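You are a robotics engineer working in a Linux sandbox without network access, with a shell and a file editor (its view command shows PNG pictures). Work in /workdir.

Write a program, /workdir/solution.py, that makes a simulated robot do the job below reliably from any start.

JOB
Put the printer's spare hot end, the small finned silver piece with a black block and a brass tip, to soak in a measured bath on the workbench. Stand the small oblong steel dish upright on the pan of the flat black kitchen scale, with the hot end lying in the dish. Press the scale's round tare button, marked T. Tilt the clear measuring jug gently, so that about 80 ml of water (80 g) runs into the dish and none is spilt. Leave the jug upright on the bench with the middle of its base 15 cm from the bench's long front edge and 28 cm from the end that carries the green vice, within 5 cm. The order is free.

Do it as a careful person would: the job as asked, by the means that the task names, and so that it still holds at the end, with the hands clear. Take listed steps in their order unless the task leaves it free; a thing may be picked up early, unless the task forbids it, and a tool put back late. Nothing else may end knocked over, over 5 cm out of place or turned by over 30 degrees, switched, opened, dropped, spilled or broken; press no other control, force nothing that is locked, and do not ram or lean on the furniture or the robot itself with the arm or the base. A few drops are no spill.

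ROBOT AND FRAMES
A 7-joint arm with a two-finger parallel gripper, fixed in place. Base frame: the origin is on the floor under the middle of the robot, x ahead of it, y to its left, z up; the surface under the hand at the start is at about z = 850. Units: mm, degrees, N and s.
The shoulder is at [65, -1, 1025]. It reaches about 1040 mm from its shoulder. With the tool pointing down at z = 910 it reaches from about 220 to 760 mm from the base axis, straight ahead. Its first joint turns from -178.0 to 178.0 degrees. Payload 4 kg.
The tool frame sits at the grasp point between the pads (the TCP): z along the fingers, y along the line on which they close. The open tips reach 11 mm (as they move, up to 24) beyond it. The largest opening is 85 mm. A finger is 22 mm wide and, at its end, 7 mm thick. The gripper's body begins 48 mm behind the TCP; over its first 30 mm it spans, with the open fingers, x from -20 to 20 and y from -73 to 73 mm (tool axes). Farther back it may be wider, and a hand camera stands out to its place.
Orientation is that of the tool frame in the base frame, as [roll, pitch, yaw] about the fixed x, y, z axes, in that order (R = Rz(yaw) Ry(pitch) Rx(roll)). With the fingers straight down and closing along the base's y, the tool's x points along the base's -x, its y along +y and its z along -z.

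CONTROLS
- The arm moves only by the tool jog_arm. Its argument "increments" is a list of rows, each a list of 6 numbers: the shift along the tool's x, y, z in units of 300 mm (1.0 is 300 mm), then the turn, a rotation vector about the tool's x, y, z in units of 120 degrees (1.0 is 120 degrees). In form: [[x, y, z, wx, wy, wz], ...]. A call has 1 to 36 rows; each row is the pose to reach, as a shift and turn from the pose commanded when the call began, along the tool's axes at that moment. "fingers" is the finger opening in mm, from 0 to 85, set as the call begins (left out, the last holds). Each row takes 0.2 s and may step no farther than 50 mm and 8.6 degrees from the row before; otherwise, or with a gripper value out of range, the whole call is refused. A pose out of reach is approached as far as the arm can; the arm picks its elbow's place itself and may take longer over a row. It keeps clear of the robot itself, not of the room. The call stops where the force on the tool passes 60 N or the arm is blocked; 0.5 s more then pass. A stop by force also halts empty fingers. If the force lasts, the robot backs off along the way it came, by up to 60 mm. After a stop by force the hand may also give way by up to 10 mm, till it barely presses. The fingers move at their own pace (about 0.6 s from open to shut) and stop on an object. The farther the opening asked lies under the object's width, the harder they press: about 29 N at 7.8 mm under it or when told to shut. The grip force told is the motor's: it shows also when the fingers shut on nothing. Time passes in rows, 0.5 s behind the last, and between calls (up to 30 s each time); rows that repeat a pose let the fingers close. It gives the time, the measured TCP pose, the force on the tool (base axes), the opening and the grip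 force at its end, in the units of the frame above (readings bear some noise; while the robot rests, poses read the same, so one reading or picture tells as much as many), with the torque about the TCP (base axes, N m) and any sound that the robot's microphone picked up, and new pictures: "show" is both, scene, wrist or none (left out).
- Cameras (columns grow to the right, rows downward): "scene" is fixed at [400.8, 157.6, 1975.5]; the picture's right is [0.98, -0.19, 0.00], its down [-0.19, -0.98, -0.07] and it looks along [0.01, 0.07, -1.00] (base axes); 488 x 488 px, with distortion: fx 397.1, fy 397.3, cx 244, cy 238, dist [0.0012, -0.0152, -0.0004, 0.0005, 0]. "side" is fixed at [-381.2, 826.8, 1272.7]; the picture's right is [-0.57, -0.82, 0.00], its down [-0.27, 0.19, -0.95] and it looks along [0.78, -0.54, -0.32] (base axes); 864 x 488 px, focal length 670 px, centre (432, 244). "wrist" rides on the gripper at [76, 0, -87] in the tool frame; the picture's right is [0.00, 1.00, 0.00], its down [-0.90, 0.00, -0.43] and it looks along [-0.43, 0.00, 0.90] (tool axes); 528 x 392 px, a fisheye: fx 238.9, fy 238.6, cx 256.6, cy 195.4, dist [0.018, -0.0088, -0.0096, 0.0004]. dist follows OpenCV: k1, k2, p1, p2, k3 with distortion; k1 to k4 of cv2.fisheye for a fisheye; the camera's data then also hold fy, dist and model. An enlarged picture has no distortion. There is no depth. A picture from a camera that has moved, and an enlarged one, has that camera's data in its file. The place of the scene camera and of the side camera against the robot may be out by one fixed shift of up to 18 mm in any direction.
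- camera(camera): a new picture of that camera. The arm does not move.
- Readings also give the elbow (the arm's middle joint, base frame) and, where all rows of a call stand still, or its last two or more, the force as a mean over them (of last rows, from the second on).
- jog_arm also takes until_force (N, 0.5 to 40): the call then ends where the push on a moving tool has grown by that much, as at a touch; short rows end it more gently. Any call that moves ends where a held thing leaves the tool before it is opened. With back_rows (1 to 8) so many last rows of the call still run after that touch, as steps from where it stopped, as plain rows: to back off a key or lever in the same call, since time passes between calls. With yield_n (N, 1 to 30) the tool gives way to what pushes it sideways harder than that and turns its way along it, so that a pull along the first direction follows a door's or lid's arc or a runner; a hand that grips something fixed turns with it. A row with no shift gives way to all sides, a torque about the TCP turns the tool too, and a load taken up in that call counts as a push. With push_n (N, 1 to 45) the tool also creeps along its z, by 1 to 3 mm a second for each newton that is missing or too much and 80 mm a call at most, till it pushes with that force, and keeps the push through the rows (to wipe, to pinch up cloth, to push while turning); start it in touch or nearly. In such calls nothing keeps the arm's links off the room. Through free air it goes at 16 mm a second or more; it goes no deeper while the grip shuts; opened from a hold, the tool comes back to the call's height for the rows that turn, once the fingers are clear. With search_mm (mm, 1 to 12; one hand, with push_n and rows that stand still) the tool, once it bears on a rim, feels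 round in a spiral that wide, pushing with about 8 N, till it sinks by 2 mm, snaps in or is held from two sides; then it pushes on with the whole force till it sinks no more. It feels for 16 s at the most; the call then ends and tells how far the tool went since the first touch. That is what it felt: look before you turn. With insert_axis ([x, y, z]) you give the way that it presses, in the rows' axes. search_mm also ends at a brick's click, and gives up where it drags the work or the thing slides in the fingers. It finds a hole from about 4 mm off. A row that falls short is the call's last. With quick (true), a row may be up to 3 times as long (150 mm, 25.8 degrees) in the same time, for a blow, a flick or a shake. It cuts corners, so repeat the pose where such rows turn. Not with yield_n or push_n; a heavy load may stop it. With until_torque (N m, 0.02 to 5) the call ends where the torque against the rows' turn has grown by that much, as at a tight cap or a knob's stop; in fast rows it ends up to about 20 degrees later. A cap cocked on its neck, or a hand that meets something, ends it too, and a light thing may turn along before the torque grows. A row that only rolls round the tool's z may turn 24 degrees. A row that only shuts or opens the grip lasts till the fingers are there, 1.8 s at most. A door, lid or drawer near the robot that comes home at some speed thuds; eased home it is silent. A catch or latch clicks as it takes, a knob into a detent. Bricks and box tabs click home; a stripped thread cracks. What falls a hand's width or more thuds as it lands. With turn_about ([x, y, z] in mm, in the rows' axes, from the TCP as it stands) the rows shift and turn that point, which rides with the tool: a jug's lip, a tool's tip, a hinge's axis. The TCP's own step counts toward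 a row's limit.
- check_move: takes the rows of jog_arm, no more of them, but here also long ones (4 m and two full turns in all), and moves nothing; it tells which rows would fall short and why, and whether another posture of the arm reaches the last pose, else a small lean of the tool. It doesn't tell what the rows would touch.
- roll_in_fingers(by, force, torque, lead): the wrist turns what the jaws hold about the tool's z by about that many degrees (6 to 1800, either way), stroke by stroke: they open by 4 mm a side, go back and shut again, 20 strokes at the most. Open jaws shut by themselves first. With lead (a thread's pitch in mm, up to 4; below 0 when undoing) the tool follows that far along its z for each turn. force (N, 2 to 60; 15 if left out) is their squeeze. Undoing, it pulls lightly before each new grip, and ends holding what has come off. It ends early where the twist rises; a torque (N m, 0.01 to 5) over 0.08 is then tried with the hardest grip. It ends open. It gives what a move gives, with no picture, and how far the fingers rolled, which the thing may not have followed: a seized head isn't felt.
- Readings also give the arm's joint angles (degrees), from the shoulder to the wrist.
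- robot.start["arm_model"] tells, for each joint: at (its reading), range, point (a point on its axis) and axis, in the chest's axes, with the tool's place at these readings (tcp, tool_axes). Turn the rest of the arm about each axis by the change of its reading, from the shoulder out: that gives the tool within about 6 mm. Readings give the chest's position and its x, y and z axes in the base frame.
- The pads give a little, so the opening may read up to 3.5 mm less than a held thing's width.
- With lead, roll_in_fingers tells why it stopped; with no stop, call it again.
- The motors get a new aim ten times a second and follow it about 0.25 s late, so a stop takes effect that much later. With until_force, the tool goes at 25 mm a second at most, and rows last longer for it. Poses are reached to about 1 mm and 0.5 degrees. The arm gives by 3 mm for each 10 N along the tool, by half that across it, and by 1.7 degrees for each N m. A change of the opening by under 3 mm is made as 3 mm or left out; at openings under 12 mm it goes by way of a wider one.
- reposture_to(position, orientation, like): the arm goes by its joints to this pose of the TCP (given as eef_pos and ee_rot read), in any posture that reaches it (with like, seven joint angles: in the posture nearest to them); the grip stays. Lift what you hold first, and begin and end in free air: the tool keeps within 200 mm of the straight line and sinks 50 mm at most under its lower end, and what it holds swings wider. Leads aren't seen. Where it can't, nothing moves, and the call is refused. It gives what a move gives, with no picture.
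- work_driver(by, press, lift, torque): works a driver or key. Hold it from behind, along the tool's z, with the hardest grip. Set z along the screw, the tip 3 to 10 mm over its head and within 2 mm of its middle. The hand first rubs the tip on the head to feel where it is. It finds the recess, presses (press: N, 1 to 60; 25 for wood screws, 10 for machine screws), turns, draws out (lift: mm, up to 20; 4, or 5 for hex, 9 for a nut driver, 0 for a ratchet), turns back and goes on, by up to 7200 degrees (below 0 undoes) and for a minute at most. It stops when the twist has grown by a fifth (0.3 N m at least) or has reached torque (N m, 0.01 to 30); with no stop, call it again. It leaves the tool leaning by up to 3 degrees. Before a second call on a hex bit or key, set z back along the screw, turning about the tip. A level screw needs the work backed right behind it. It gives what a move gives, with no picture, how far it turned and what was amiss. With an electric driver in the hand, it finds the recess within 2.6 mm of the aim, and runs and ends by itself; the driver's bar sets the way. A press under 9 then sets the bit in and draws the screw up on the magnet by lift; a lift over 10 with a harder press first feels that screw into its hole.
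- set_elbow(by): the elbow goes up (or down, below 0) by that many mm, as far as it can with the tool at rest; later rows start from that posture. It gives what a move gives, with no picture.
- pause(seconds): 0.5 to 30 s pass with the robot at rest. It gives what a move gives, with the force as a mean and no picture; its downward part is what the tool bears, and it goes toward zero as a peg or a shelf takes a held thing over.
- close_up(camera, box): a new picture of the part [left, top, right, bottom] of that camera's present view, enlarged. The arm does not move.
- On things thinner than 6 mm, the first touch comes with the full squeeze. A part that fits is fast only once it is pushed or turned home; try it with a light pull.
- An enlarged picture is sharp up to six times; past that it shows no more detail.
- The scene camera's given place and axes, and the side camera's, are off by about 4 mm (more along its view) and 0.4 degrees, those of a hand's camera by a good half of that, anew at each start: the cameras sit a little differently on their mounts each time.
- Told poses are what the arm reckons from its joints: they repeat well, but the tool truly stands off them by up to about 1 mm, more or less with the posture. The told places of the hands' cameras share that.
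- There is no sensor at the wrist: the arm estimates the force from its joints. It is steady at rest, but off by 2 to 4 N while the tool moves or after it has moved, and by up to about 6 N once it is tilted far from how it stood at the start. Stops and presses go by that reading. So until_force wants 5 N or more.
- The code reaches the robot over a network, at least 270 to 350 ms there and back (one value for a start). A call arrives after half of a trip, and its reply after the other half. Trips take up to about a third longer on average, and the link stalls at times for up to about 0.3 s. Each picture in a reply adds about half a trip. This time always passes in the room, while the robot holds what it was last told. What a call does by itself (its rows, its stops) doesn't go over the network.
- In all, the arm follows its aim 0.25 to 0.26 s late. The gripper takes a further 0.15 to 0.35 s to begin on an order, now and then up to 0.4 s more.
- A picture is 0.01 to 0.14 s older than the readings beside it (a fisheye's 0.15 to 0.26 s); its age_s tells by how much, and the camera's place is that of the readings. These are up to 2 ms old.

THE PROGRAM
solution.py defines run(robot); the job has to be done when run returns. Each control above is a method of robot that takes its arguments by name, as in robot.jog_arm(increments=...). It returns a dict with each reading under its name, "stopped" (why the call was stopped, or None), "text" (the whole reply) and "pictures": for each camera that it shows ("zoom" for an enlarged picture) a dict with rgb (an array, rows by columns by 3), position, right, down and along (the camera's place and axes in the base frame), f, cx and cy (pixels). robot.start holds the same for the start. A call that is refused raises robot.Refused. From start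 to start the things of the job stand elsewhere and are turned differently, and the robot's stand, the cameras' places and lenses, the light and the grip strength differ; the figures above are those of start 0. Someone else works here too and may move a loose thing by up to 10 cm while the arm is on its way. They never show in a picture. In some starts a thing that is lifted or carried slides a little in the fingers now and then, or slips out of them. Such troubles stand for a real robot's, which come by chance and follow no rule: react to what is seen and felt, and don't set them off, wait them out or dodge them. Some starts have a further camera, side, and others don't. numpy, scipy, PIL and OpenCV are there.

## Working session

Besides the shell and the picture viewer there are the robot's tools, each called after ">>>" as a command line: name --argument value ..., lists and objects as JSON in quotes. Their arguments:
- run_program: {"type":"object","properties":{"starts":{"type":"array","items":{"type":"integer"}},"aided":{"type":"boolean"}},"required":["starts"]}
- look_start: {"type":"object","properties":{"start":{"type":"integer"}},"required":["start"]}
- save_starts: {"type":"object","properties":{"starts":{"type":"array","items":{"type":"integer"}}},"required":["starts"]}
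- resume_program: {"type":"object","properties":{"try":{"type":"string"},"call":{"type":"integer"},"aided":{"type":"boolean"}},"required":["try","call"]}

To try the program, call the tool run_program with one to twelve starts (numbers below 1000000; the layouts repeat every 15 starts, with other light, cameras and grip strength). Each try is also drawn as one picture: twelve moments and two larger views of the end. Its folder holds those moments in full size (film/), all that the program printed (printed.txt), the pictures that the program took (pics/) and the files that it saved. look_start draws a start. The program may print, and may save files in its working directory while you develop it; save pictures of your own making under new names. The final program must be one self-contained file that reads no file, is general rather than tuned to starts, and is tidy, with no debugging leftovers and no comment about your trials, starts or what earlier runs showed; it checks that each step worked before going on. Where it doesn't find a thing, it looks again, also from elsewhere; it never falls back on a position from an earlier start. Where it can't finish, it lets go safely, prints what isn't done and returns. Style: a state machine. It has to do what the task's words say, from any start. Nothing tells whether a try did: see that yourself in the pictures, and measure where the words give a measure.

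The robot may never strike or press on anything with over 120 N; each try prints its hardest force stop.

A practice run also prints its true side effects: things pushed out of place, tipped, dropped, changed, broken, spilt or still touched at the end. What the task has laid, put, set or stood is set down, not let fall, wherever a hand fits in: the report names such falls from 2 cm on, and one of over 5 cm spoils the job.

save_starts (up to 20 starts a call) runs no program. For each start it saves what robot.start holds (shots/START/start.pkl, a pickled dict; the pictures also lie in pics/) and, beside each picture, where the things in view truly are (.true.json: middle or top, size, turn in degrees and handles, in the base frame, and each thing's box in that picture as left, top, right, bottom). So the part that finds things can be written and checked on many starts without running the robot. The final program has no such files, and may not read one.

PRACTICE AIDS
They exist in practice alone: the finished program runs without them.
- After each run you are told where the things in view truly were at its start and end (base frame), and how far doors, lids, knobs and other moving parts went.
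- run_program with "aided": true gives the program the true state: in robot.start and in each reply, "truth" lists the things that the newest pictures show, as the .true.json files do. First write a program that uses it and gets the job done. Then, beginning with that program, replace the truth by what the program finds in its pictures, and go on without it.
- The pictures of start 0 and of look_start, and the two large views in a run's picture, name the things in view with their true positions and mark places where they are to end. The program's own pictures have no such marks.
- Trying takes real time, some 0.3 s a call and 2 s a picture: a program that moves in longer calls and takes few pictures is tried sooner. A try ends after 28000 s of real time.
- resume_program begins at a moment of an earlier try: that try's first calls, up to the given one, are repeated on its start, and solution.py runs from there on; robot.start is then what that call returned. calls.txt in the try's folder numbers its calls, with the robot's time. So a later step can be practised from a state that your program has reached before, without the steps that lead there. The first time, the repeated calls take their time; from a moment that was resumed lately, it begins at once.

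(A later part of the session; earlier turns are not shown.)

```bash
cd /workdir/dev; ls; cat build.sh; ./build.sh pure; wc -l pure.py; sed -n 1,420p pure.py
```

```text
base.py
build.sh
e1.py
e10.py
e11.py
e12.py
e13.py
e14.py
e15.py
e16.py
e17.py
e18.py
e19.py
e2.py
e20.py
e21.py
e22.py
e23.py
e3.py
e4.py
e5.py
e6.py
e7.py
e8.py
e9.py
e_head.py
e_head2.py
glyphs.txt
harness.py
j1.py
j2.py
k1.py
k2.py
kin.py
lg.py
ls_truth.py
m0.png
m1.png
mk_glyphs.py
mont.py
o1.txt
o2.txt
p_arm.py
p_arm_old.py
p_bench.py
p_geo.py
p_geo_old.py
p_job.py
p_job_v1.py
p_jug.py
p_jug_old.py
p_ocr.py
p_ocr_old.py
p_see.py
p_see_old.py
pr.sh
pure.py
s1.py
s2.py
s3.py
s4.py
s5.py
s6.py
s7.py
summ.py
t1.py
t10.py
t11.py
t12.py
t13.py
t14.py
t15.py
t16.py
t17.py
t18.py
t19.py
t2.py
t20.py
t21.py
t3.py
t4.py
t5.py
t6.py
t7.py
t8.py
t9.py
t_coarse.py
t_lay.py
t_lib.py
t_mask.py
t_mean.py
t_ocr.py
t_ocr2.py
trk.py
util.py
v1.py
v10.py
v11.py
v2.py
v3.py
v4.py
v5.py
v6.py
v7.py
v8.py
v9.py
#!/bin/bash
cd /workdir/dev; cat p_geo.py p_arm.py p_see.py p_bench.py p_ocr.py p_jug.py p_job.py > pure.py
if [ "$1" = pure ]; then cp pure.py ../solution.py; else cat pure.py harness.py "$@" > ../solution.py; fi
python3 -m pyflakes pure.py 2>/dev/null; python3 -c "import ast;ast.parse(open('/workdir/solution.py').read())"; wc -l ../solution.py
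1238 ../solution.py
1238 pure.py
"""Stands the dish on the scale, lays the hot end in it, tares, pours 80 g of water and parks the jug."""
from collections import Counter
from itertools import product

import cv2
import numpy as np
from scipy import ndimage
from scipy.spatial.transform import Rotation

# Lengths are in mm and angles in degrees. A thing's pose is (origin, axes).
BENCH_Z = 850.0
CLEAR_Z = BENCH_Z + 225                      # the empty hand travels at this height or above
X, Y, UP = np.eye(3)
SHOULDER = np.array([65.0, 0.0, 1025.0])
REACH = 732.0                                # of the wrist, from the shoulder
BERTH = 400.0                                # a wrist nearer than this, seen from above, cramps the arm
TIP = 24.0                                   # fingertips beyond the TCP
CAMERA_AT = np.array([76.0, 0.0, -87.0])     # wrist camera, tool frame
CAMERA_LEAN = 25.6


class Trouble(Exception):
    """A step did not work; the text says what was seen or felt."""


# ---------------------------------------------------------------- geometry

def unit(v):
    return np.asarray(v, float) / np.linalg.norm(v)


def flat(v):
    return np.array([v[0], v[1], 0.0])


def at_height(p, z):
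    return np.array([p[0], p[1], z])


def turn(axis, degrees):
    return by_vector(np.multiply.outer(degrees, unit(axis)))


def turn_vector(R):
    return np.degrees(Rotation.from_matrix(R).as_rotvec())


def by_vector(degrees):
    return Rotation.from_rotvec(np.radians(degrees)).as_matrix()


def bearing(v):
    return np.degrees(np.arctan2(v[1], v[0]))


def wrap(degrees):
    return (degrees + 180) % 360 - 180


def tool_axes(z, x):
    z = unit(z)
    x = unit(x - z * (x @ z))
    return np.column_stack([x, np.cross(z, x), z])


def compose(pose, local):
    return pose[0] + pose[1] @ local[0], pose[1] @ local[1]


def inverse(pose):
    return -pose[0] @ pose[1], pose[1].T


def point_of(pose, point):
    return pose[0] + pose[1] @ point


def raised(pose, by):
    return pose[0] + by * UP, pose[1]


def upright(pose):
    return pose[0], turn(UP, bearing(pose[1][:, 0]))


def close_to(pose, other, half_x, half_y, degrees=180):
    """Whether 'other' stands within these bounds of a pose, along the pose's axes."""
    (x, y, _), axes = compose(inverse(pose), other)
    return abs(x) <= half_x and abs(y) <= half_y and abs(bearing(axes[:, 0])) <= degrees


def half_turn(pose):
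    return pose[0], pose[1] @ turn(UP, 180)


def facing_like(pose, other):
    """Of a pose and its half turn, the one that faces more like 'other'."""
    return pose if pose[1][:, 0] @ other[1][:, 0] > 0 else half_turn(pose)


def off_axis(points, pose, first=0, last=0):
    """Level distances of points from a stretch of a pose's x axis."""
    x, y, _ = ((points - pose[0]) @ pose[1]).T
    return np.hypot(x - np.clip(x, first, last), y)


def project(pic, points):
    """Pixel places of base-frame points in a picture."""
    d = np.asarray(points, float) - pic["position"]
    x, y, z = d @ pic["right"], d @ pic["down"], d @ pic["along"]
    k = pic.get("dist")
    if pic.get("model") == "fisheye":
        r = np.hypot(x, y) + 1e-9
        t = np.minimum(np.arctan2(r, z), 1.4)
        s = t * np.polyval([k[3], k[2], k[1], k[0], 1], t * t) / r
        a, b = x * s, y * s
    else:
        a, b = x / np.maximum(z, 1), y / np.maximum(z, 1)
        if k is not None:
            s = np.polyval([k[4], k[1], k[0], 1], np.minimum(a * a + b * b, 1.5))
            a, b = a * s, b * s
    return np.stack([pic["cx"] + pic["f"] * a, pic["cy"] + pic.get("fy", pic["f"]) * b], -1)


# --------------------------------------------------------------------- arm

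def wrist_of(p, R):
    return p - 310 * R[:, 2]


def wrist_twist(p, R):
    """How far the camera side of the hand is turned from facing outward."""
    return wrap(bearing(np.cross(UP, R[:, 1])) - bearing(wrist_of(p, R) - SHOULDER))


def spare_reach(p, R):
    return REACH - np.linalg.norm(wrist_of(p, R) - SHOULDER)


def within_reach(p, R, spare=14):
    """The place p, drawn in level towards the robot as far as the arm needs."""
    d = wrist_of(p, R) - SHOULDER
    excess = np.hypot(d[0], d[1]) - np.sqrt(max((REACH - spare) ** 2 - d[2] ** 2, 0))
    return p - unit(flat(d)) * max(excess, 0)


def eased(steps):
    """Shares of a way of so many full steps that starts and ends softly."""
    t = np.linspace(0, 1, int(1.5 * steps) + 2)[1:]
    return t * t * (3 - 2 * t)


def view_pose(camera, target, out):
    """The tool pose that aims the wrist camera at 'target' from 'camera', or from as much farther out as is needed."""
    R = tool_axes(target - camera, out) @ turn(Y, CAMERA_LEAN)
    p = camera - R @ CAMERA_AT
    if np.linalg.norm(flat(wrist_of(p, R) - SHOULDER)) < BERTH - 10:
        return view_pose(camera + 5 * out, target, out)
    return within_reach(p, R), R


class Arm:
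    """Moves the tool through poses given in the base frame."""

    def __init__(self, robot):
        self.robot = robot
        self.note(robot.start)

    def note(self, reply):
        self.reply = reply
        self.p = np.array(reply["eef_pos"], float)
        self.R = Rotation.from_euler("xyz", reply["ee_rot"], degrees=True).as_matrix()
        self.gap = reply["finger_gap"]
        self.joints = reply["joint angles"]
        self.stopped = reply.get("stopped")

    def follow(self, poses, start=None, **options):
        """Runs through the poses; False if the arm was stopped on the way."""
        for i in range(0, len(poses), 36):
            p0, R0 = start or (self.p, self.R)
            rows = [np.r_[R0.T @ (p - p0) / 300, turn_vector(R0.T @ R) / 120].tolist()
                    for p, R in poses[i:i + 36]]
            self.note(self.robot.jog_arm(increments=rows, **options))
            start = poses[i:i + 36][-1]
            if self.stopped or np.linalg.norm(start[0] - self.p) > 12:
                return False
        return True

    def path(self, p, R, step, spin, berth):
        """An eased line that keeps the wrist 'berth' off the shoulder and the last joint off its stop."""
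        first, last = (flat(wrist_of(*pose) - SHOULDER) for pose in ((self.p, self.R), (p, R)))
        twist = self.joints[6] + wrap(wrist_twist(self.p, self.R) - self.joints[6])
        yaw = wrap(bearing(last) - bearing(first)) + wrist_twist(p, R) - twist
        rest = turn_vector(self.R.T @ turn(UP, -yaw) @ R)
        need = max(np.linalg.norm(p - self.p) / step, (abs(yaw) + np.linalg.norm(rest)) / spin)
        spares = np.clip([spare_reach(self.p, self.R), spare_reach(p, R)], 0, 14)
        poses = []
        for s in eased(need):
            here, axes = self.p + (p - self.p) * s, turn(UP, yaw * s) @ self.R @ by_vector(rest * s)
            out = flat(wrist_of(here, axes) - SHOULDER)
            least = min(berth, np.linalg.norm(first) * (1 - s) + np.linalg.norm(last) * s)
            here = here + unit(out) * max(0, least - np.linalg.norm(out))
            poses.append((here if s == 1 else within_reach(here, axes, spares @ [1 - s, s]), axes))
        longest = np.linalg.norm(np.diff([self.p] + [q for q, _ in poses], axis=0), axis=1).max()
        return poses if longest < 49 else self.path(p, R, step * 0.8, spin * 0.8, berth)

    def move(self, p, R=None, step=45, spin=8, berth=BERTH, **options):
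        """A free move, which has to arrive."""
        if not self.follow(self.path(p, self.R if R is None else R, step, spin, berth), **options):
            raise Trouble("the hand did not get where it was sent (%s)" % (self.stopped or "out of reach"))

    def feel(self, p, force=7, step=2.5):
        """A slow straight move that ends at a touch; True if it touched."""
        n = int(np.linalg.norm(p - self.p) / step) + 1
        poses = [(self.p + (p - self.p) * s, self.R) for s in np.arange(1, n + 1) / n]
        return not self.follow(poses, until_force=force)

    def fingers(self, opening):
        self.note(self.robot.jog_arm(increments=[[0] * 6] * 5, fingers=opening))

    def rise(self):
        if self.p[2] < CLEAR_Z - 5:
            self.move(within_reach(at_height(self.p, CLEAR_Z), self.R))

    def travel(self, p, R, opening):
        """Goes to a pose by way of the clear height, and feels its way down from there."""
        self.rise()
        self.move(within_reach(at_height(p, max(CLEAR_Z, p[2])), R), R, fingers=opening)
        if abs(self.joints[2]) > 25:
            self.note(self.robot.set_elbow(by=300))
        if p[2] < CLEAR_Z and self.feel(p, 8, 5):
            raise Trouble("the hand met something on its way down")

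    def unfold(self, p, R):
        """Goes to a pose in free air and takes up the plain elbow-up posture there."""
        like = [bearing(wrist_of(p, R) - SHOULDER), 15, 0, 75, 0, 70, wrist_twist(p, R)]
        try:
            self.note(self.robot.reposture_to(
                position=p.tolist(), like=[float(q) for q in like],
                orientation=Rotation.from_matrix(R).as_euler("xyz", degrees=True).tolist()))
        except self.robot.Refused:
            self.move(p, R)


# ---------------------------------------------------------------- pictures

def ramp(x, zero, one):
    return np.clip((x - zero) / (one - zero), 0, 1)


def tint_of(rgb):
    """Red and blue against green, which does not change with the exposure."""
    rgb = cv2.GaussianBlur(rgb.astype(np.float32), (0, 0), 0.8) + 8
    return np.log(rgb[..., ::2] / rgb[..., 1:2])


def wood_tint(rgb):
    """The commonest warm tint among a picture's brighter pixels."""
    tint = tint_of(rgb)[rgb[..., 1] > np.percentile(rgb[..., 1], 45)]
    counts, reds, blues = np.histogram2d(*tint.T, bins=60, range=[[-0.3, 0.9], [-1.0, 0.2]])
    counts *= ramp(reds[:-1, None] - blues[None, :-1], -0.1, 0.3)
    i, j = np.unravel_index(ndimage.gaussian_filter(counts, 2).argmax(), counts.shape)
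    return np.median(tint[np.hypot(*(tint - [reds[i] + 0.01, blues[j] + 0.01]).T) < 0.07], axis=0)


def hand_mask(pic, p, R, gap):
    """1 where a wrist picture shows the room, 0 where it shows the hand or nothing."""
    mask = np.ones(pic["rgb"].shape[:2], np.uint8)
    if pic.get("model") == "fisheye":
        rows, cols = np.indices(mask.shape)
        mask[np.hypot(cols - pic["cx"], rows - pic["cy"]) > 1.06 * pic["f"]] = 0
    g = gap / 2
    parts = [[(12, g, 23), (12, g + 10, 23), (12, g, -15), (12, g + 10, -15)],
             [(14, g + 3, 8), (14, g + 15, 8), (14, g + 2, -45), (14, g + 19, -45)],
             [(18, g + 3, -30), (18, g + 28, -24), (18, 68, -68), (18, 68, -95), (18, 0, -95)],
             [(30, 0, -56), (30, 45, -56), (30, 45, -85), (30, 0, -85)]]
    share = np.linspace(0, 1, 5)[:, None, None, None]
    for part in parts:
        for side in (1, -1):
            corners = np.array([(x * s, y * side, z) for x, y, z in part for s in (1, -1)])
            points = (corners[:, None] * share + corners * (1 - share)).reshape(-1, 3)
            pixels = np.clip(project(pic, p + points @ R.T), -3000, 3000)
            cv2.fillConvexPoly(mask, cv2.convexHull(pixels.astype(np.int32)), 0)
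    return mask


class View:
    """A picture, and for each pixel how much it looks like wood, steel, ink and so on."""

    def __init__(self, pic, tint, seen=None):
        self.pic = pic
        rgb = pic["rgb"].astype(np.float32)
        seen = np.ones(rgb.shape[:2], np.float32) if seen is None else seen.astype(np.float32)
        shade = rgb.mean(axis=2)
        light = shade / np.percentile(shade[seen > 0] if seen.any() else shade, 80).clip(1)
        colour = tint_of(rgb) - np.float32(tint) + np.float32([0.11, -0.2])     # zero is grey
        warmth, stray = colour @ np.float32([0.48, -0.88]), colour @ np.float32([0.88, 0.48])
        plain = ramp(np.abs(stray), 0.12, 0.06)
        grey = plain * ramp(warmth, 0.2, 0.12) * ramp(warmth, -0.2, -0.1)
        self.layers = {
            "seen": seen,
            "shade": np.log(light + 0.15),
            "wood": plain * ramp(warmth, 0.12, 0.19) * ramp(warmth, 0.6, 0.45) * ramp(light, 0.35, 0.5),
            "grey": grey,
            "not grey": 1 - grey,
            "murky": plain * ramp(warmth, 0.23, 0.18) * ramp(warmth, 0.02, 0.08) * ramp(light, 0.35, 0.5),
            "dark": ramp(light, 0.55, 0.35),
            "light": ramp(light, 0.4, 0.8),
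            "red": ramp(stray, -0.03, 0.3),
            "green": ramp(-stray, 0.2, 0.3),
        }

    def sample(self, name, points):
        """A layer at a grid of base-frame points."""
        return cv2.remap(self.layers[name], project(self.pic, points).astype(np.float32), None, cv2.INTER_LINEAR)

    def maps(self, centre, half, step, names, contrast=1):
        """Layers laid onto a level square, 'step' mm to the cell; edges as twice their angle."""
        fine = int(np.ceil(step * np.clip(self.pic["f"] / (self.pic["position"][2] - centre[2]), 0.5, 2.5)))
        size = 2 * half + 1
        xs = ((np.arange(size * fine) + 0.5) / fine - size / 2) * step
        grid = centre + xs[:, None, None] * np.eye(3)[0] + xs[None, :, None] * np.eye(3)[1]
        pixels = project(self.pic, grid).astype(np.float32)
        out = {name: cv2.remap(self.layers[name], pixels, None, cv2.INTER_LINEAR)
               for name in {"seen", "shade", *names} if name in self.layers}
        seen, shade = cv2.erode(out.pop("seen"), np.ones((5, 5))), cv2.GaussianBlur(out.pop("shade"), (0, 0), 0.7)
        if "edge" in names:
            gx, gy = np.gradient(shade)
            power = gx * gx + gy * gy + contrast ** 2
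            out["cos"], out["sin"] = (gx * gx - gy * gy) / power, 2 * gx * gy / power
        if "crest" in names or "groove" in names:
            relief = (shade - cv2.GaussianBlur(shade, (0, 0), 2 * fine / step)) / contrast
            out["crest"], out["groove"] = ramp(relief, 0.3, 1.3), ramp(-relief, 0.3, 1.3)
        out = {name: layer * seen for name, layer in out.items()}
        out["hidden"] = 1 - seen
        return {name: cv2.resize(cv2.GaussianBlur(layer, (0, 0), 0.5 * fine + 0.3), (size, size),
                                 interpolation=cv2.INTER_AREA) for name, layer in out.items()}


# ------------------------------------------------------------------ shapes
# A shape is a list of marks: (layer, weight, height, points). Points are x, y and, on an
# edge, the direction across it.

def outline(points):
    points = np.asarray(points, float)
    along = np.roll(points, -1, axis=0) - np.roll(points, 1, axis=0)
    return np.column_stack([points, np.arctan2(-along[:, 0], along[:, 1])])


def oblong(length, width, radius, count=48):
    """The outline of a rectangle with round corners."""
    angles = np.radians(np.arange(0.5, 360))
    rays = np.column_stack([np.cos(angles), np.sin(angles)])
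    dense = np.sign(rays) * [length / 2 - radius, width / 2 - radius] + radius * rays
    dense = np.vstack([dense, dense[:1]])
    way = np.r_[0, np.cumsum(np.linalg.norm(np.diff(dense, axis=0), axis=1))]
    at = np.linspace(0, way[-1], 8 * count, endpoint=False)
    return outline(np.column_stack([np.interp(at, way, dense[:, k]) for k in (0, 1)]))[::8]


def circle(radius, count=36):
    return oblong(2 * radius, 2 * radius, radius, count)


def patch(xs, ys, across=0):
    return np.array([(x, y, np.radians(across)) for x in xs for y in ys], float)


def jug_rim(angles):
    """Points of the jug's rim, at angles from its handle."""
    every = np.arange(360)
    radii = 59 + 13 * np.exp(-((every - 180) / 17) ** 2)
    return outline(radii[:, None] * np.column_stack([np.cos(np.radians(every)), np.sin(np.radians(every))]))[list(angles)]


def sides(weight, z, points, layer="edge"):
    """An oblong's outline as four marks, so that each side has to be there."""
    side = np.round(points[:, 2] / (np.pi / 2)) % 4
    return [(layer, weight / 4, z, points[side == k]) for k in range(4)]


DISH_FLOOR = patch(range(-45, 46, 15), (-20, 0, 20))
DISH_RIM = oblong(113, 58, 8)
PAN = patch(range(-70, 71, 35), range(-60, 91, 30))
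FINS = patch(range(-28, -4, 3), (-7, 0, 7))
GROOVES = patch(range(-29, -8, 4), (-7, -2, 2, 7))
BLOCK = patch((10, 15, 20), (-4, 0, 4))
WATER = np.vstack([circle(46, 14), circle(25, 7)])
HOT_END = [("grey", 1, 21, FINS), ("light", 0.5, 21, FINS), ("dark", 1, 17, BLOCK), ("grey", 0.5, 17, BLOCK)]
BRASS = [("not grey", 0.5, 13, patch((5, 28, 30), (-1, 1)))]
STRIPES = [("groove", 1.5, 21, GROOVES), ("crest", 1.5, 21, GROOVES + [2, 0, 0]), ("edge", 1, 21, GROOVES + [1, 0, 0])]
ALONE = sides(3, 11, oblong(80, 44, 12, 28) - [3, 0, 0], "wood")
UPTURNED = [("grey", 1.7, 21, FINS), ("light", 0.5, 21, FINS), ("not grey", 1, 20, BLOCK),
            *sides(2, 21, oblong(26, 21, 2, 24) - [18, 0, 0]), *sides(1.5, 20, oblong(22, 17, 1, 20) + [13, 0, 0])]
SCALE = sides(2, 17, oblong(168, 218, 20)) + [
    ("dark", 0.5, 17, PAN), ("grey", 1, 17, PAN), ("light", 0.3, 17, patch(range(-26, 27, 13), (-94, -78))),
    ("not grey", 1, 17, oblong(195, 245, 30, 24))]
DISH = sides(3, 28, DISH_RIM) + [("grey", 2, 28, DISH_FLOOR), ("light", 0.2, 28, DISH_FLOOR)]
DISH_CORNER = np.array([point for point in oblong(113, 58, 8, 240) if point[0] > 49 and point[1] < -21])
DISH_FRONT = [("crest", 1, 28, patch(range(first, first + 26, 5), [-29])) for first in (-42, -10, 22)] + [
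    ("crest", 1, 28, DISH_CORNER), ("edge", 1, 28, DISH_CORNER), ("dark", 1, 28, patch(range(-45, 60, 10), (-34, -42)))]
JUG = [("edge", 2, 144, jug_rim(range(-140, 141, 7))), ("edge", 0.5, 144, jug_rim(range(155, 180, 3))),
       ("edge", 0.5, 144, jug_rim(range(181, 206, 3))), ("edge", 0.5, 133, patch(range(64, 89, 6), (-11.4, 11.4), 90))]

# name: marks, the least contrast of an edge, and the search's steps in mm and in degrees
SHAPES = {
    "scale, far": (SCALE, 0.04, 5, 6),
    "scale": (SCALE, 0.04, 4, 4),
    "scale, close": (SCALE + sides(1, 17, oblong(61, 25, 1, 28) + [0, -86, 0]), 0.04, 1.2, 1),
    "dish, far": (DISH + [("not grey", 1.5, 14, oblong(140, 85, 20, 24))], 0.05, 3, 6),
    "dish": (DISH + sides(1.5, 28, DISH_RIM, "crest"), 0.05, 2, 4),
    "dish, close": (DISH + sides(3, 28, DISH_RIM, "crest"), 0.05, 1, 1),
    "dish front": (DISH_FRONT, 0.08, 1.2, 2),
    "hot end, far": (HOT_END + ALONE + [("edge", 0.3, 21, FINS)], 0.06, 2, 12),
    "hot end": (HOT_END + BRASS + [("edge", 1.5, 21, part) for part in np.split(FINS, 3)], 0.08, 2, 10),
    "hot end, close": (HOT_END + BRASS + STRIPES, 0.08, 0.7, 2),
    "upturned hot end, far": (UPTURNED + ALONE, 0.04, 2, 12),
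    "upturned hot end": (UPTURNED + BRASS, 0.03, 2, 10),
    "upturned hot end, close": (UPTURNED + BRASS + [("groove", 1, 18, patch([24], range(-6, 7, 3)))], 0.03, 0.7, 2),
    "jug, far": ([("edge", 1, 75, circle(54)), ("murky", 2, 75, WATER), ("not grey", 1, 75, circle(70, 24))], 0.015, 4, 360),
```

```bash
cd /workdir/dev; sed -n 420,830p pure.py
```

```text
    "jug, far": ([("edge", 1, 75, circle(54)), ("murky", 2, 75, WATER), ("not grey", 1, 75, circle(70, 24))], 0.015, 4, 360),
    "jug": (JUG, 0.01, 2, 3),
    "jug, close": (JUG, 0.01, 0.8, 1),
}


def match(view, shape, centre, reach, yaw=0, swing=180, count=1):
    """The best places for a shape that stands within 'reach' of 'centre': (score, place, yaw)."""
    marks, contrast, step, spin = SHAPES[shape]
    n, yaws = int(reach / step), yaw + np.arange(-swing, swing + 0.1, spin)
    margin = int(max(np.hypot(*points[:, :2].T).max() for *_, points in marks) / step) + 2
    maps = {z: view.maps(centre + z * UP, n + margin, step, {m[0] for m in marks if m[2] == z}, contrast)
            for z in {m[2] for m in marks}}
    scores = np.zeros((len(yaws), 2 * n + 1, 2 * n + 1), np.float32)
    for score, heading in zip(scores, yaws):
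        for layer, weight, z, points in marks:
            total, hidden = np.zeros_like(score), np.zeros_like(score)
            cells = margin + np.round(points[:, :2] @ turn(UP, heading)[:2, :2].T / step).astype(int)
            for (i, j), angle in zip(cells, 2 * (points[:, 2] + np.radians(heading))):
                parts = {"cos": np.cos(angle), "sin": np.sin(angle)} if layer == "edge" else {layer: 1}
                for part, share in parts.items():
                    total += float(share) * maps[z][part][i:i + 2 * n + 1, j:j + 2 * n + 1]
                hidden += maps[z]["hidden"][i:i + 2 * n + 1, j:j + 2 * n + 1]
            score += weight * np.log(np.maximum(total + 0.12 * hidden, 0) / (len(points) - 0.6 * hidden) + 0.05)
    best, found = np.exp(scores.max(axis=0) / sum(m[1] for m in marks)), []
    for _ in range(count):
        i, j = np.unravel_index(best.argmax(), best.shape)
        found.append((float(best[i, j]), centre + step * np.array([i - n, j - n, 0]), yaws[scores[:, i, j].argmax()]))
        rows, cols = np.indices(best.shape)
        best[np.hypot(rows - i, cols - j) * step < 30] = 0
    if "upturned " + shape in SHAPES:
        found += match(view, "upturned " + shape, centre, reach, yaw, swing, count)
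    return sorted(found, key=lambda fit: -fit[0])[:count]


def locate(view, shape, centre, reach, yaw=0, swing=180, before=None):
    """A rough search, then close ones round its best places and, a little favoured, round the pose known before."""
    _, _, step, spin = SHAPES[shape]
    seeds = [(0, place, heading) for _, place, heading in match(view, shape, centre, reach, yaw, swing, count=3)]
    if before and np.linalg.norm(before[0] - centre) < reach:
        seeds.append((0.08, at_height(before[0], centre[2]), bearing(before[1][:, 0])))
    fits = []
    for (favour, place, heading), rise in product(seeds, (-4, 0, 4)):       # the camera's height is a little off
        score, place, heading = match(view, shape + ", close", place + rise * UP, 3 * step, heading, 1.5 * spin)[0]
        fits.append((score + favour, at_height(place, centre[2]), heading))
    return max(fits, key=lambda fit: fit[0])


# --------------------------------------------------------------- the bench

CELL, CELLS = 5, 240


def bench_map(views):
    """Which cells of the bench's plane the views show, and which of them as wood or as green paint."""
    maps = [view.maps(BENCH_Z * UP, CELLS, CELL, {"wood", "green"}) for view in views]
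    seen = sum(1 - m["hidden"] for m in maps)
    return seen > 0.6, *(largest_patch(sum(m[name] for m in maps) > 0.5 * seen + 0.03) for name in ("wood", "green"))


def largest_patch(mask):
    labels, count = ndimage.label(ndimage.binary_opening(mask, iterations=2))
    return labels == 1 + np.bincount(labels.ravel(), minlength=2)[1:].argmax()


def cell_places(mask):
    return np.column_stack([(np.argwhere(mask) - CELLS) * CELL, np.full(mask.sum(), BENCH_Z)])


def front_edge(views):
    """The straight edge of the wood that faces the robot: the direction into the bench, and the distance."""
    seen, wood, _ = bench_map(views)
    border = cell_places(wood & ~ndimage.binary_erosion(wood) & ndimage.binary_erosion(seen, iterations=4))
    wood, depths, lines = cell_places(wood), np.r_[-2000, 50:700:CELL], []
    for angle in np.arange(0, 360, 0.5):
        inward = turn(UP, angle)[:, 0]
        on_line = np.convolve(np.histogram(border @ inward, depths[1:])[0], [1, 2, 1], "same") / 2
        in_front = np.cumsum(np.histogram(wood @ inward + 15, depths)[0])[:-1]
        merit = on_line - 0.02 * in_front
        lines.append((merit.max(), angle, depths[1 + merit.argmax()]))
    length, angle, depth = max(lines)
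    if length * CELL < 200:
        raise Trouble("I do not see the bench's front edge")
    return turn(UP, angle)[:, 0], depth


def vice_corner(views, inward, depth):
    """The bench's front corner at the vice, and the direction of the front edge towards it."""
    seen, wood, vice = bench_map(views)
    if vice.sum() * CELL ** 2 < 8000:
        raise Trouble("I do not see the vice")
    wood, vice = cell_places(wood), cell_places(vice).mean(axis=0)
    along = np.cross(inward, UP) * np.sign((vice - wood.mean(axis=0)) @ np.cross(inward, UP))
    wood = wood[(np.abs((wood - vice) @ along) < 250) & (np.abs(wood @ inward - depth - 40) < 90)]
    if len(wood) > 500:
        corner = (np.percentile(wood @ along, 99) + CELL) * along + (np.percentile(wood @ inward, 1) - CELL) * inward
        beyond = corner + np.outer([30, 30, -40, -120], along) + np.outer([30, 100, -25, -25], inward)
        if seen[tuple((np.round(beyond[:, :2] / CELL).astype(int) + CELLS).clip(0, 2 * CELLS).T)].all():
            return at_height(corner, BENCH_Z), along
    raise Trouble("I do not see the bench's corner at the vice")


# ------------------------------------------------------------- the display

def plane_view(pic, pose, half_x, half_y, scale):
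    """The picture laid onto the x-y plane of a pose, 'scale' pixels to the mm, y upward."""
    origin, axes = pose
    xs = (np.arange(int(2 * half_x * scale)) + 0.5) / scale - half_x
    ys = half_y - (np.arange(int(2 * half_y * scale)) + 0.5) / scale
    px = project(pic, origin + xs[None, :, None] * axes[:, 0] + ys[:, None, None] * axes[:, 1])
    return cv2.remap(pic["rgb"], px.astype(np.float32), None, cv2.INTER_LINEAR)


# The display's letters, 12 x 15 mm: one hexadecimal number for each row of dots.
LETTERS = {
    "0": "0f0 3f8 39c 70e 70e 70e 70e 70e 70e 70e 70e 30c 39c 1f8 0f0",
    "1": "070 1f0 3f0 370 070 070 070 070 070 070 070 070 070 3fe 3fe",
    "2": "1f8 3fc 79c 70e 00e 01c 01c 038 0f0 1e0 3c0 780 7fc 7fe 7fe",
    "3": "1f0 3fc 79e 70e 00e 01c 078 0f8 03c 00e 00e 70e 79e 3fc 0f0",
    "4": "03c 03c 07c 0fc 0dc 19c 39c 31c 61c 61c fff 7fe 01c 01c 018",
    "5": "3fc 3fe 380 300 700 778 7fc 79e 00e 00e 00e 70e 79e 3fc 0f0",
    "6": "0f8 1fc 39c 700 700 730 7fc 7be 70e 70e 70e 70e 3dc 1fc 0f0",
    "7": "7fe 7fe 7fe 00c 01c 018 038 070 070 0e0 0e0 0e0 0c0 1c0 1c0",
    "8": "1f8 3fc 79e 70e 70e 30c 1f8 1f8 38e 70e 70e 70e 70e 3fc 0f8",
    "9": "1f0 3fc 79c 70e 70e 70e 70e 79e 3fe 0ce 00e 30c 79c 3f8 1f0",
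    "g": "3e6 39e 70e 70e 70e 70e 70e 70e 71e 3fe 1ee 00e 30e 39c 1f8",
}


def letter_image(rows):
    dots = np.float32([[int(bit) for bit in format(int(row, 16), "012b")] for row in rows.split()])
    return cv2.GaussianBlur(np.kron(np.pad(1 - dots, 1, constant_values=1), np.ones((2, 2), np.float32)), (0, 0), 1.3)


LETTER_IMAGES = {letter: letter_image(rows) for letter, rows in LETTERS.items()}


def read_display(pic, pose):
    """The grams shown by the display near this pose, or None if it is unreadable."""
    view = plane_view(pic, pose, 56, 30, 4)[..., 1].astype(np.float32)
    grey = cv2.GaussianBlur(cv2.resize(view, None, fx=0.5, fy=0.5, interpolation=cv2.INTER_AREA), (0, 0), 0.7)
    grey[::2] += 1      # a perfectly even patch would match anything
    fits = {letter: cv2.matchTemplate(grey, image, cv2.TM_CCOEFF_NORMED) for letter, image in LETTER_IMAGES.items()}
    _, best, _, (col, row) = cv2.minMaxLoc(fits["g"][10:-2, 64:])
    if best < 0.72:
        return None
    col, row = col + 64, row + 10
    ink, paper = np.percentile(grey[row:row + 34, col:col + 28], [5, 95])
    digits, left, top = "", col - 36, row - 8
    while len(digits) < 3:
        if left < 3:
            return None
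        darkest, brightest = np.percentile(grey[top + 5:top + 30, left + 14:left + 23], [3, 97])
        if digits and brightest - darkest < 0.3 * (paper - ink) and darkest > (ink + paper) / 2:
            break
        near = np.array([fits[d][top - 2:top + 3, left - 3:left + 4] for d in "0123456789"])
        second, first = np.sort(near.max(axis=(1, 2)))[-2:]
        if first < 0.75 or first - second < 0.025:
            return None
        digit, _, shift = np.unravel_index(near.argmax(), near.shape)
        digits, left = str(digit) + digits, left + shift - 3 - 23
    return int(digits)


# ----------------------------------------------------------------- the jug
# Its frame: origin under the middle of the base, x towards the handle, z up.

LIP, HEEL = np.array([-74.0, 0.0, 143.0]), np.array([-52.0, 0.0, 0.0])

# Grips on the rim: angle from the handle, lean along the wall, depth. Only the first one is for pouring.
RIM_GRIPS = [(115, 32, 22), (125, 32, 22), (105, 32, 22), (135, 26, 22), (95, 26, 22), (145, 20, 22)]


def rim_grip(angle, lean, depth):
    """The tool's pose, in the jug's frame, with the wall between its pads; arrays give many poses."""
    side = turn(UP, -angle)
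    axes = side @ tool_axes(-UP - 0.08 * X, Y) @ turn(Y, -lean) @ by_vector([-1.9, 0.5, -2.6])
    depth = np.expand_dims(depth, -1)
    return side[..., 0] * (56 - 0.06 * depth) + (145 - depth) * UP, axes


def wall_points(angles, heights):
    return np.array([turn(UP, a)[:, 0] * (51 + h / 19) + h * UP for a in angles for h in heights])


# Points on the red figures of the graduation and on its unit, and on the clear wall above and below each.
FIGURES = np.array([[wall_points(np.linspace(first, last, 7), height + np.array(rows)) for rows in ((-1.5, 1.5), (-6, 6))]
                    for height, first, last in ((119, -75, -66), (119, -88, -78), (92, -91, -78), (63, -91, -78),
                                                (33.5, -91, -78))])


def figure_scores(view, hand, rims, shifts):
    """How clearly the graduation shows where these grips, shifted along the tool's axes, would put it."""
    places, axes = rim_grip(*np.transpose(rims))
    in_hand = (FIGURES.reshape(-1, 3) - places[..., None, :]) @ axes + shifts[..., None, :]
    red = view.sample("red", hand[0] + in_hand @ hand[1].T)
    on, off = red.reshape(-1, *FIGURES.shape[:3]).mean(axis=3).transpose(2, 0, 1)
    return np.exp(np.log(np.maximum(on - off, 0) + 0.02).mean(axis=1))


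def grid(spans, steps):
    return np.array(list(product(*(np.arange(-span, span + step / 2, step) for span, step in zip(spans, steps)))))


def pouring_pose(dish, tilt, swing):
    """The tilted jug: its heel low beside the scale, its lip over the dish, its handle swung towards the display's side."""
    axes = turn(UP, -swing) @ turn(Y, -tilt)
    forward, _, height = axes @ (LIP - HEEL)
    lip = [max(-5, 90 + forward), 0, 12 + height + np.interp(tilt, [22, 35, 65, 90], [18, 0, 0, 45])]
    return compose(dish, (lip - axes @ LIP, axes))


# -------------------------------------------------------------- the camera

PLACEMENT = ("position", "right", "down", "along")


def picture_in(reply):
    (pic,) = reply["pictures"].values()
    return dict(pic, **{key: np.array(pic[key], float) for key in PLACEMENT})


class Eye:
    """The wrist camera."""

    def __init__(self, robot, arm):
        self.robot, self.arm, self.tint = robot, arm, None
        self.lens = self.picture()
        self.mount = {key: (self.lens[key] - arm.p * (key == "position")) @ arm.R for key in PLACEMENT}

    def picture(self, place=None, radius=None):
        """The whole picture, or an enlarged one of what lies within 'radius' of a place."""
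        if place is None:
            return picture_in(self.robot.camera(camera="wrist"))
        lens = dict(self.lens, **{key: self.arm.R @ self.mount[key] + self.arm.p * (key == "position")
                                  for key in PLACEMENT})
        size = np.array(lens["rgb"].shape[1::-1])
        half = int(np.clip(lens["f"] * radius / np.linalg.norm(place - lens["position"]), 33, size[1] / 2 - 1))
        corner = np.clip(project(lens, place) - half, 0, size - 2 * half - 1).astype(int)
        return picture_in(self.robot.close_up(camera="wrist", box=np.r_[corner, corner + 2 * half].tolist()))

    def shot(self, place=None, radius=None):
        pic = self.picture(place, radius)
        return pic, hand_mask(pic, self.arm.p, self.arm.R, self.arm.gap)

    def view(self, place=None, radius=None):
        pic, seen = self.shot(place, radius)
        return View(pic, self.tint, seen)


# --------------------------------------------------------------- the grips

# Balls that enclose the hand, in the tool frame: x, y, z, radius.
HAND = np.array([[0, 35, -25, 18], [0, -35, -25, 18], [0, 50, -60, 22], [0, -50, -60, 22], [0, 0, -100, 42],
                 [0, 0, -150, 45], [81, 0, -100, 26], [55, 20, -150, 28], [55, -20, -150, 28], [-35, 0, -100, 25]])

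# name: the opening for the approach, and the least and the greatest gap of a good hold
FINGERS = {"dish": (22, 1, 7), "hot end": (38, 17, 27), "jug": (30, 3, 13)}

# name: where the fingertips may go (x, y) and how far the hand may roll; the dish is pinched by a long wall
PINCHES = {"dish": list(product((0, 30, -30), (29, -29), [0])),
           "hot end": list(product([-16], [0], (0, 6, -6, 11, -11)))}


def pinches(name):
    """Grips in a thing's frame: how awkward each is, the tool's pose to take it and that to put it down."""
    for (x, y, roll), facing, lean in product(PINCHES[name], (X, -X), (0, 12, -12, 22, -22)):
        tips = np.array([x, y, 9 + 0.1 * abs(lean)])
        both = [tool_axes(-UP, facing) @ turn(X, angle) @ turn(Y, lean) for angle in (roll, 0)]
        yield abs(x) / 5 + abs(roll) / 3 + abs(lean) / 3.5, *((tips - TIP * R[:, 2], R) for R in both)


def under_fingers(p, R, opening, margin):
    """Points under the open fingertips, and up to 'margin' round them."""
    xs, ys = np.linspace(-11 - margin / 2, 11 + margin / 2, 5), opening / 2 + np.linspace(2, 7 + margin, 3)
    return p + np.array(list(product(xs, np.r_[ys, -ys], [TIP]))) @ R.T


def room_by_jug(p, R, jug):
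    balls = p + HAND[:, :3] @ R.T
    beside = np.minimum(off_axis(balls, jug) - 60, off_axis(balls, jug, -62, 88) - 14)
    above = balls[:, 2] - jug[0][2] - 145
    return (np.hypot(np.maximum(beside, 0), np.maximum(above, 0)) - HAND[:, 3]).min()


def reachable(p, R, headroom):
    return spare_reach(p + headroom * UP, R) > 0 and abs(wrist_twist(p, R)) < 150


# ----------------------------------------------------------------- the job

GRAMS, ENOUGH, TOO_MUCH = 80, 76, 90
FIRST_PART = 66         # the display can lag by some grams, so the water is left to settle before the rest follows
FROM_VICE_END, FROM_FRONT = 280, 150
LANE = 170              # things are carried this far from the front edge, in front of the clutter
HOVER, LIFT = 55, 44

# In the scale's frame (x to the right of its display, y away from it) and in the dish's.
DISH_SPOT = (np.array([0, 28, 18]), np.eye(3))
DISPLAY = (np.array([0, -86, 18]), np.eye(3))
TARE_BUTTON = np.array([55.5, -86, 21])
HOT_END_SPOT = (np.array([-7, 0, 4]), np.eye(3))

# name: the radius and the height of a close look, and the least scores from high above and from near by
LOOKS = {"scale": (170, 18, 0.62, None), "dish": (100, 28, 0.62, 0.53),
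         "hot end": (70, 15, 0.68, 0.62), "jug": (125, 110, 0.48, None)}

# Rounds of lookouts: the camera's distance from the shoulder, and its bearings from straight into the bench.
ROUNDS = [(540, (50, 17, -17, -50)), (490, (60, 30, 0, -30, -60)), (580, (62, 35, 0, -35, -62))]

STEPS = {"dish": "the dish is not standing on the pan", "hot end": "the hot end is not lying in the dish",
         "tare": "the scale is not tared", "water": "the dish does not hold about %d g of water" % GRAMS,
         "jug": "the jug is not standing at its place"}


class Job:
    """A state machine: each state is a method that returns the next state, or raises Trouble."""

    def __init__(self, robot):
        self.robot, self.arm = robot, Arm(robot)
        self.eye = Eye(robot, self.arm)
        self.visits, self.done = Counter(), dict.fromkeys(STEPS, False)
        self.inward = self.front = self.jug_place = None
        self.rounds, self.wide_shots, self.lookouts = 0, [], []
        self.poses, self.sights = {}, {}        # where each thing was last known to be, and the view of it
        self.tried = []                         # tool poses at which a grip has failed
        self.target = None                      # where the dish or the hot end in the hand is to go
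        self.held = self.grip = None            # the thing in the hand, and the tool's pose in its frame
        self.rim = self.first_rim = self.rim_shift = self.rim_gap = self.tilt = None
        self.laid = self.pressed = self.poured = False

    def run(self):
        state = self.survey
        while state:
            self.visits[state] += 1
            if self.visits[state] > {self.inspect: 30, self.recover: 14}.get(state, 8):
                state = self.give_up
            try:
                state = state()
            except (Trouble, self.robot.Refused) as trouble:
                print("%s: %s" % (state.__name__.replace("_", " "), trouble))
                state = self.report if state == self.give_up else self.recover

    # ------------------------------------------------------------ states

    def survey(self):
        """Finds the bench and the jug's place on it."""
        if self.inward is None:
            if self.visits[self.survey] > 1:
                swing = turn(UP, -40 * np.sign(bearing(self.arm.p) + 10))
                self.arm.move(SHOULDER + swing @ (self.arm.p - SHOULDER), swing @ self.arm.R)
            pic = picture_in(self.robot.camera(camera="scene"))
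            self.inward, self.front = front_edge([View(pic, wood_tint(pic["rgb"]))])
        self.look_out()
        views = [View(pic, self.eye.tint, seen) for pic, seen in self.wide_shots]
        corner, along = vice_corner(views, self.inward, self.front)
        self.jug_place = corner - FROM_VICE_END * along + FROM_FRONT * self.inward
        return self.inspect

    def inspect(self):
        """Looks at how things stand, and chooses the first step that is still open."""
        if "jug" not in self.poses:
            self.find("jug")
        scale = self.find("scale")
        if self.poured:
            grams = self.weigh()
            self.done["water"] = ENOUGH - 2 <= grams <= TOO_MUCH
            if grams >= ENOUGH - 2:
                return self.check_jug
        dish = self.poses["dish"] = facing_like(self.find("dish"), scale)
        self.done["dish"] = close_to(compose(scale, DISH_SPOT), dish, 15, 17, 10)
        if self.poured:
            return self.fetch_jug
        hot_end = self.find("hot end", dish[0] if self.laid else None)
        self.done["hot end"] = self.laid = close_to(dish, hot_end, 31, 20)
        if not self.done["dish"]:
            return self.fetch_dish
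        if not self.done["hot end"]:
            return self.fetch_hot_end
        self.done["tare"] = self.pressed and self.weigh() <= 1
        return self.fetch_jug if self.done["tare"] else self.tare

    def fetch_dish(self):
        return self.set_dish if self.pick("dish", compose(self.poses["scale"], DISH_SPOT)) else self.fetch_jug

    def set_dish(self):
        self.carry(raised(self.target, 36))
        self.lower(self.target, 14)
        self.release(FINGERS["dish"][0])
        return self.inspect

    def fetch_hot_end(self):
        return self.lay_hot_end if self.pick("hot end", compose(self.poses["dish"], HOT_END_SPOT)) else self.fetch_jug

    def lay_hot_end(self):
        """Lowers the hot end into the dish, and lets go only if the dish is still under it."""
        self.carry(raised(self.target, LIFT))
        moved = self.has_moved("dish", 70)
        self.target = facing_like(compose(self.poses["dish"], HOT_END_SPOT), self.target)
        if moved:
            return self.lay_hot_end
        self.carry(raised(self.target, LIFT))
        self.lower(self.target, 14)
        if self.has_moved("dish", 70):
            return self.lay_hot_end
        self.release(self.arm.gap + 5)
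        self.laid = True
        return self.inspect

    def tare(self):
        scale = self.poses["scale"]
```

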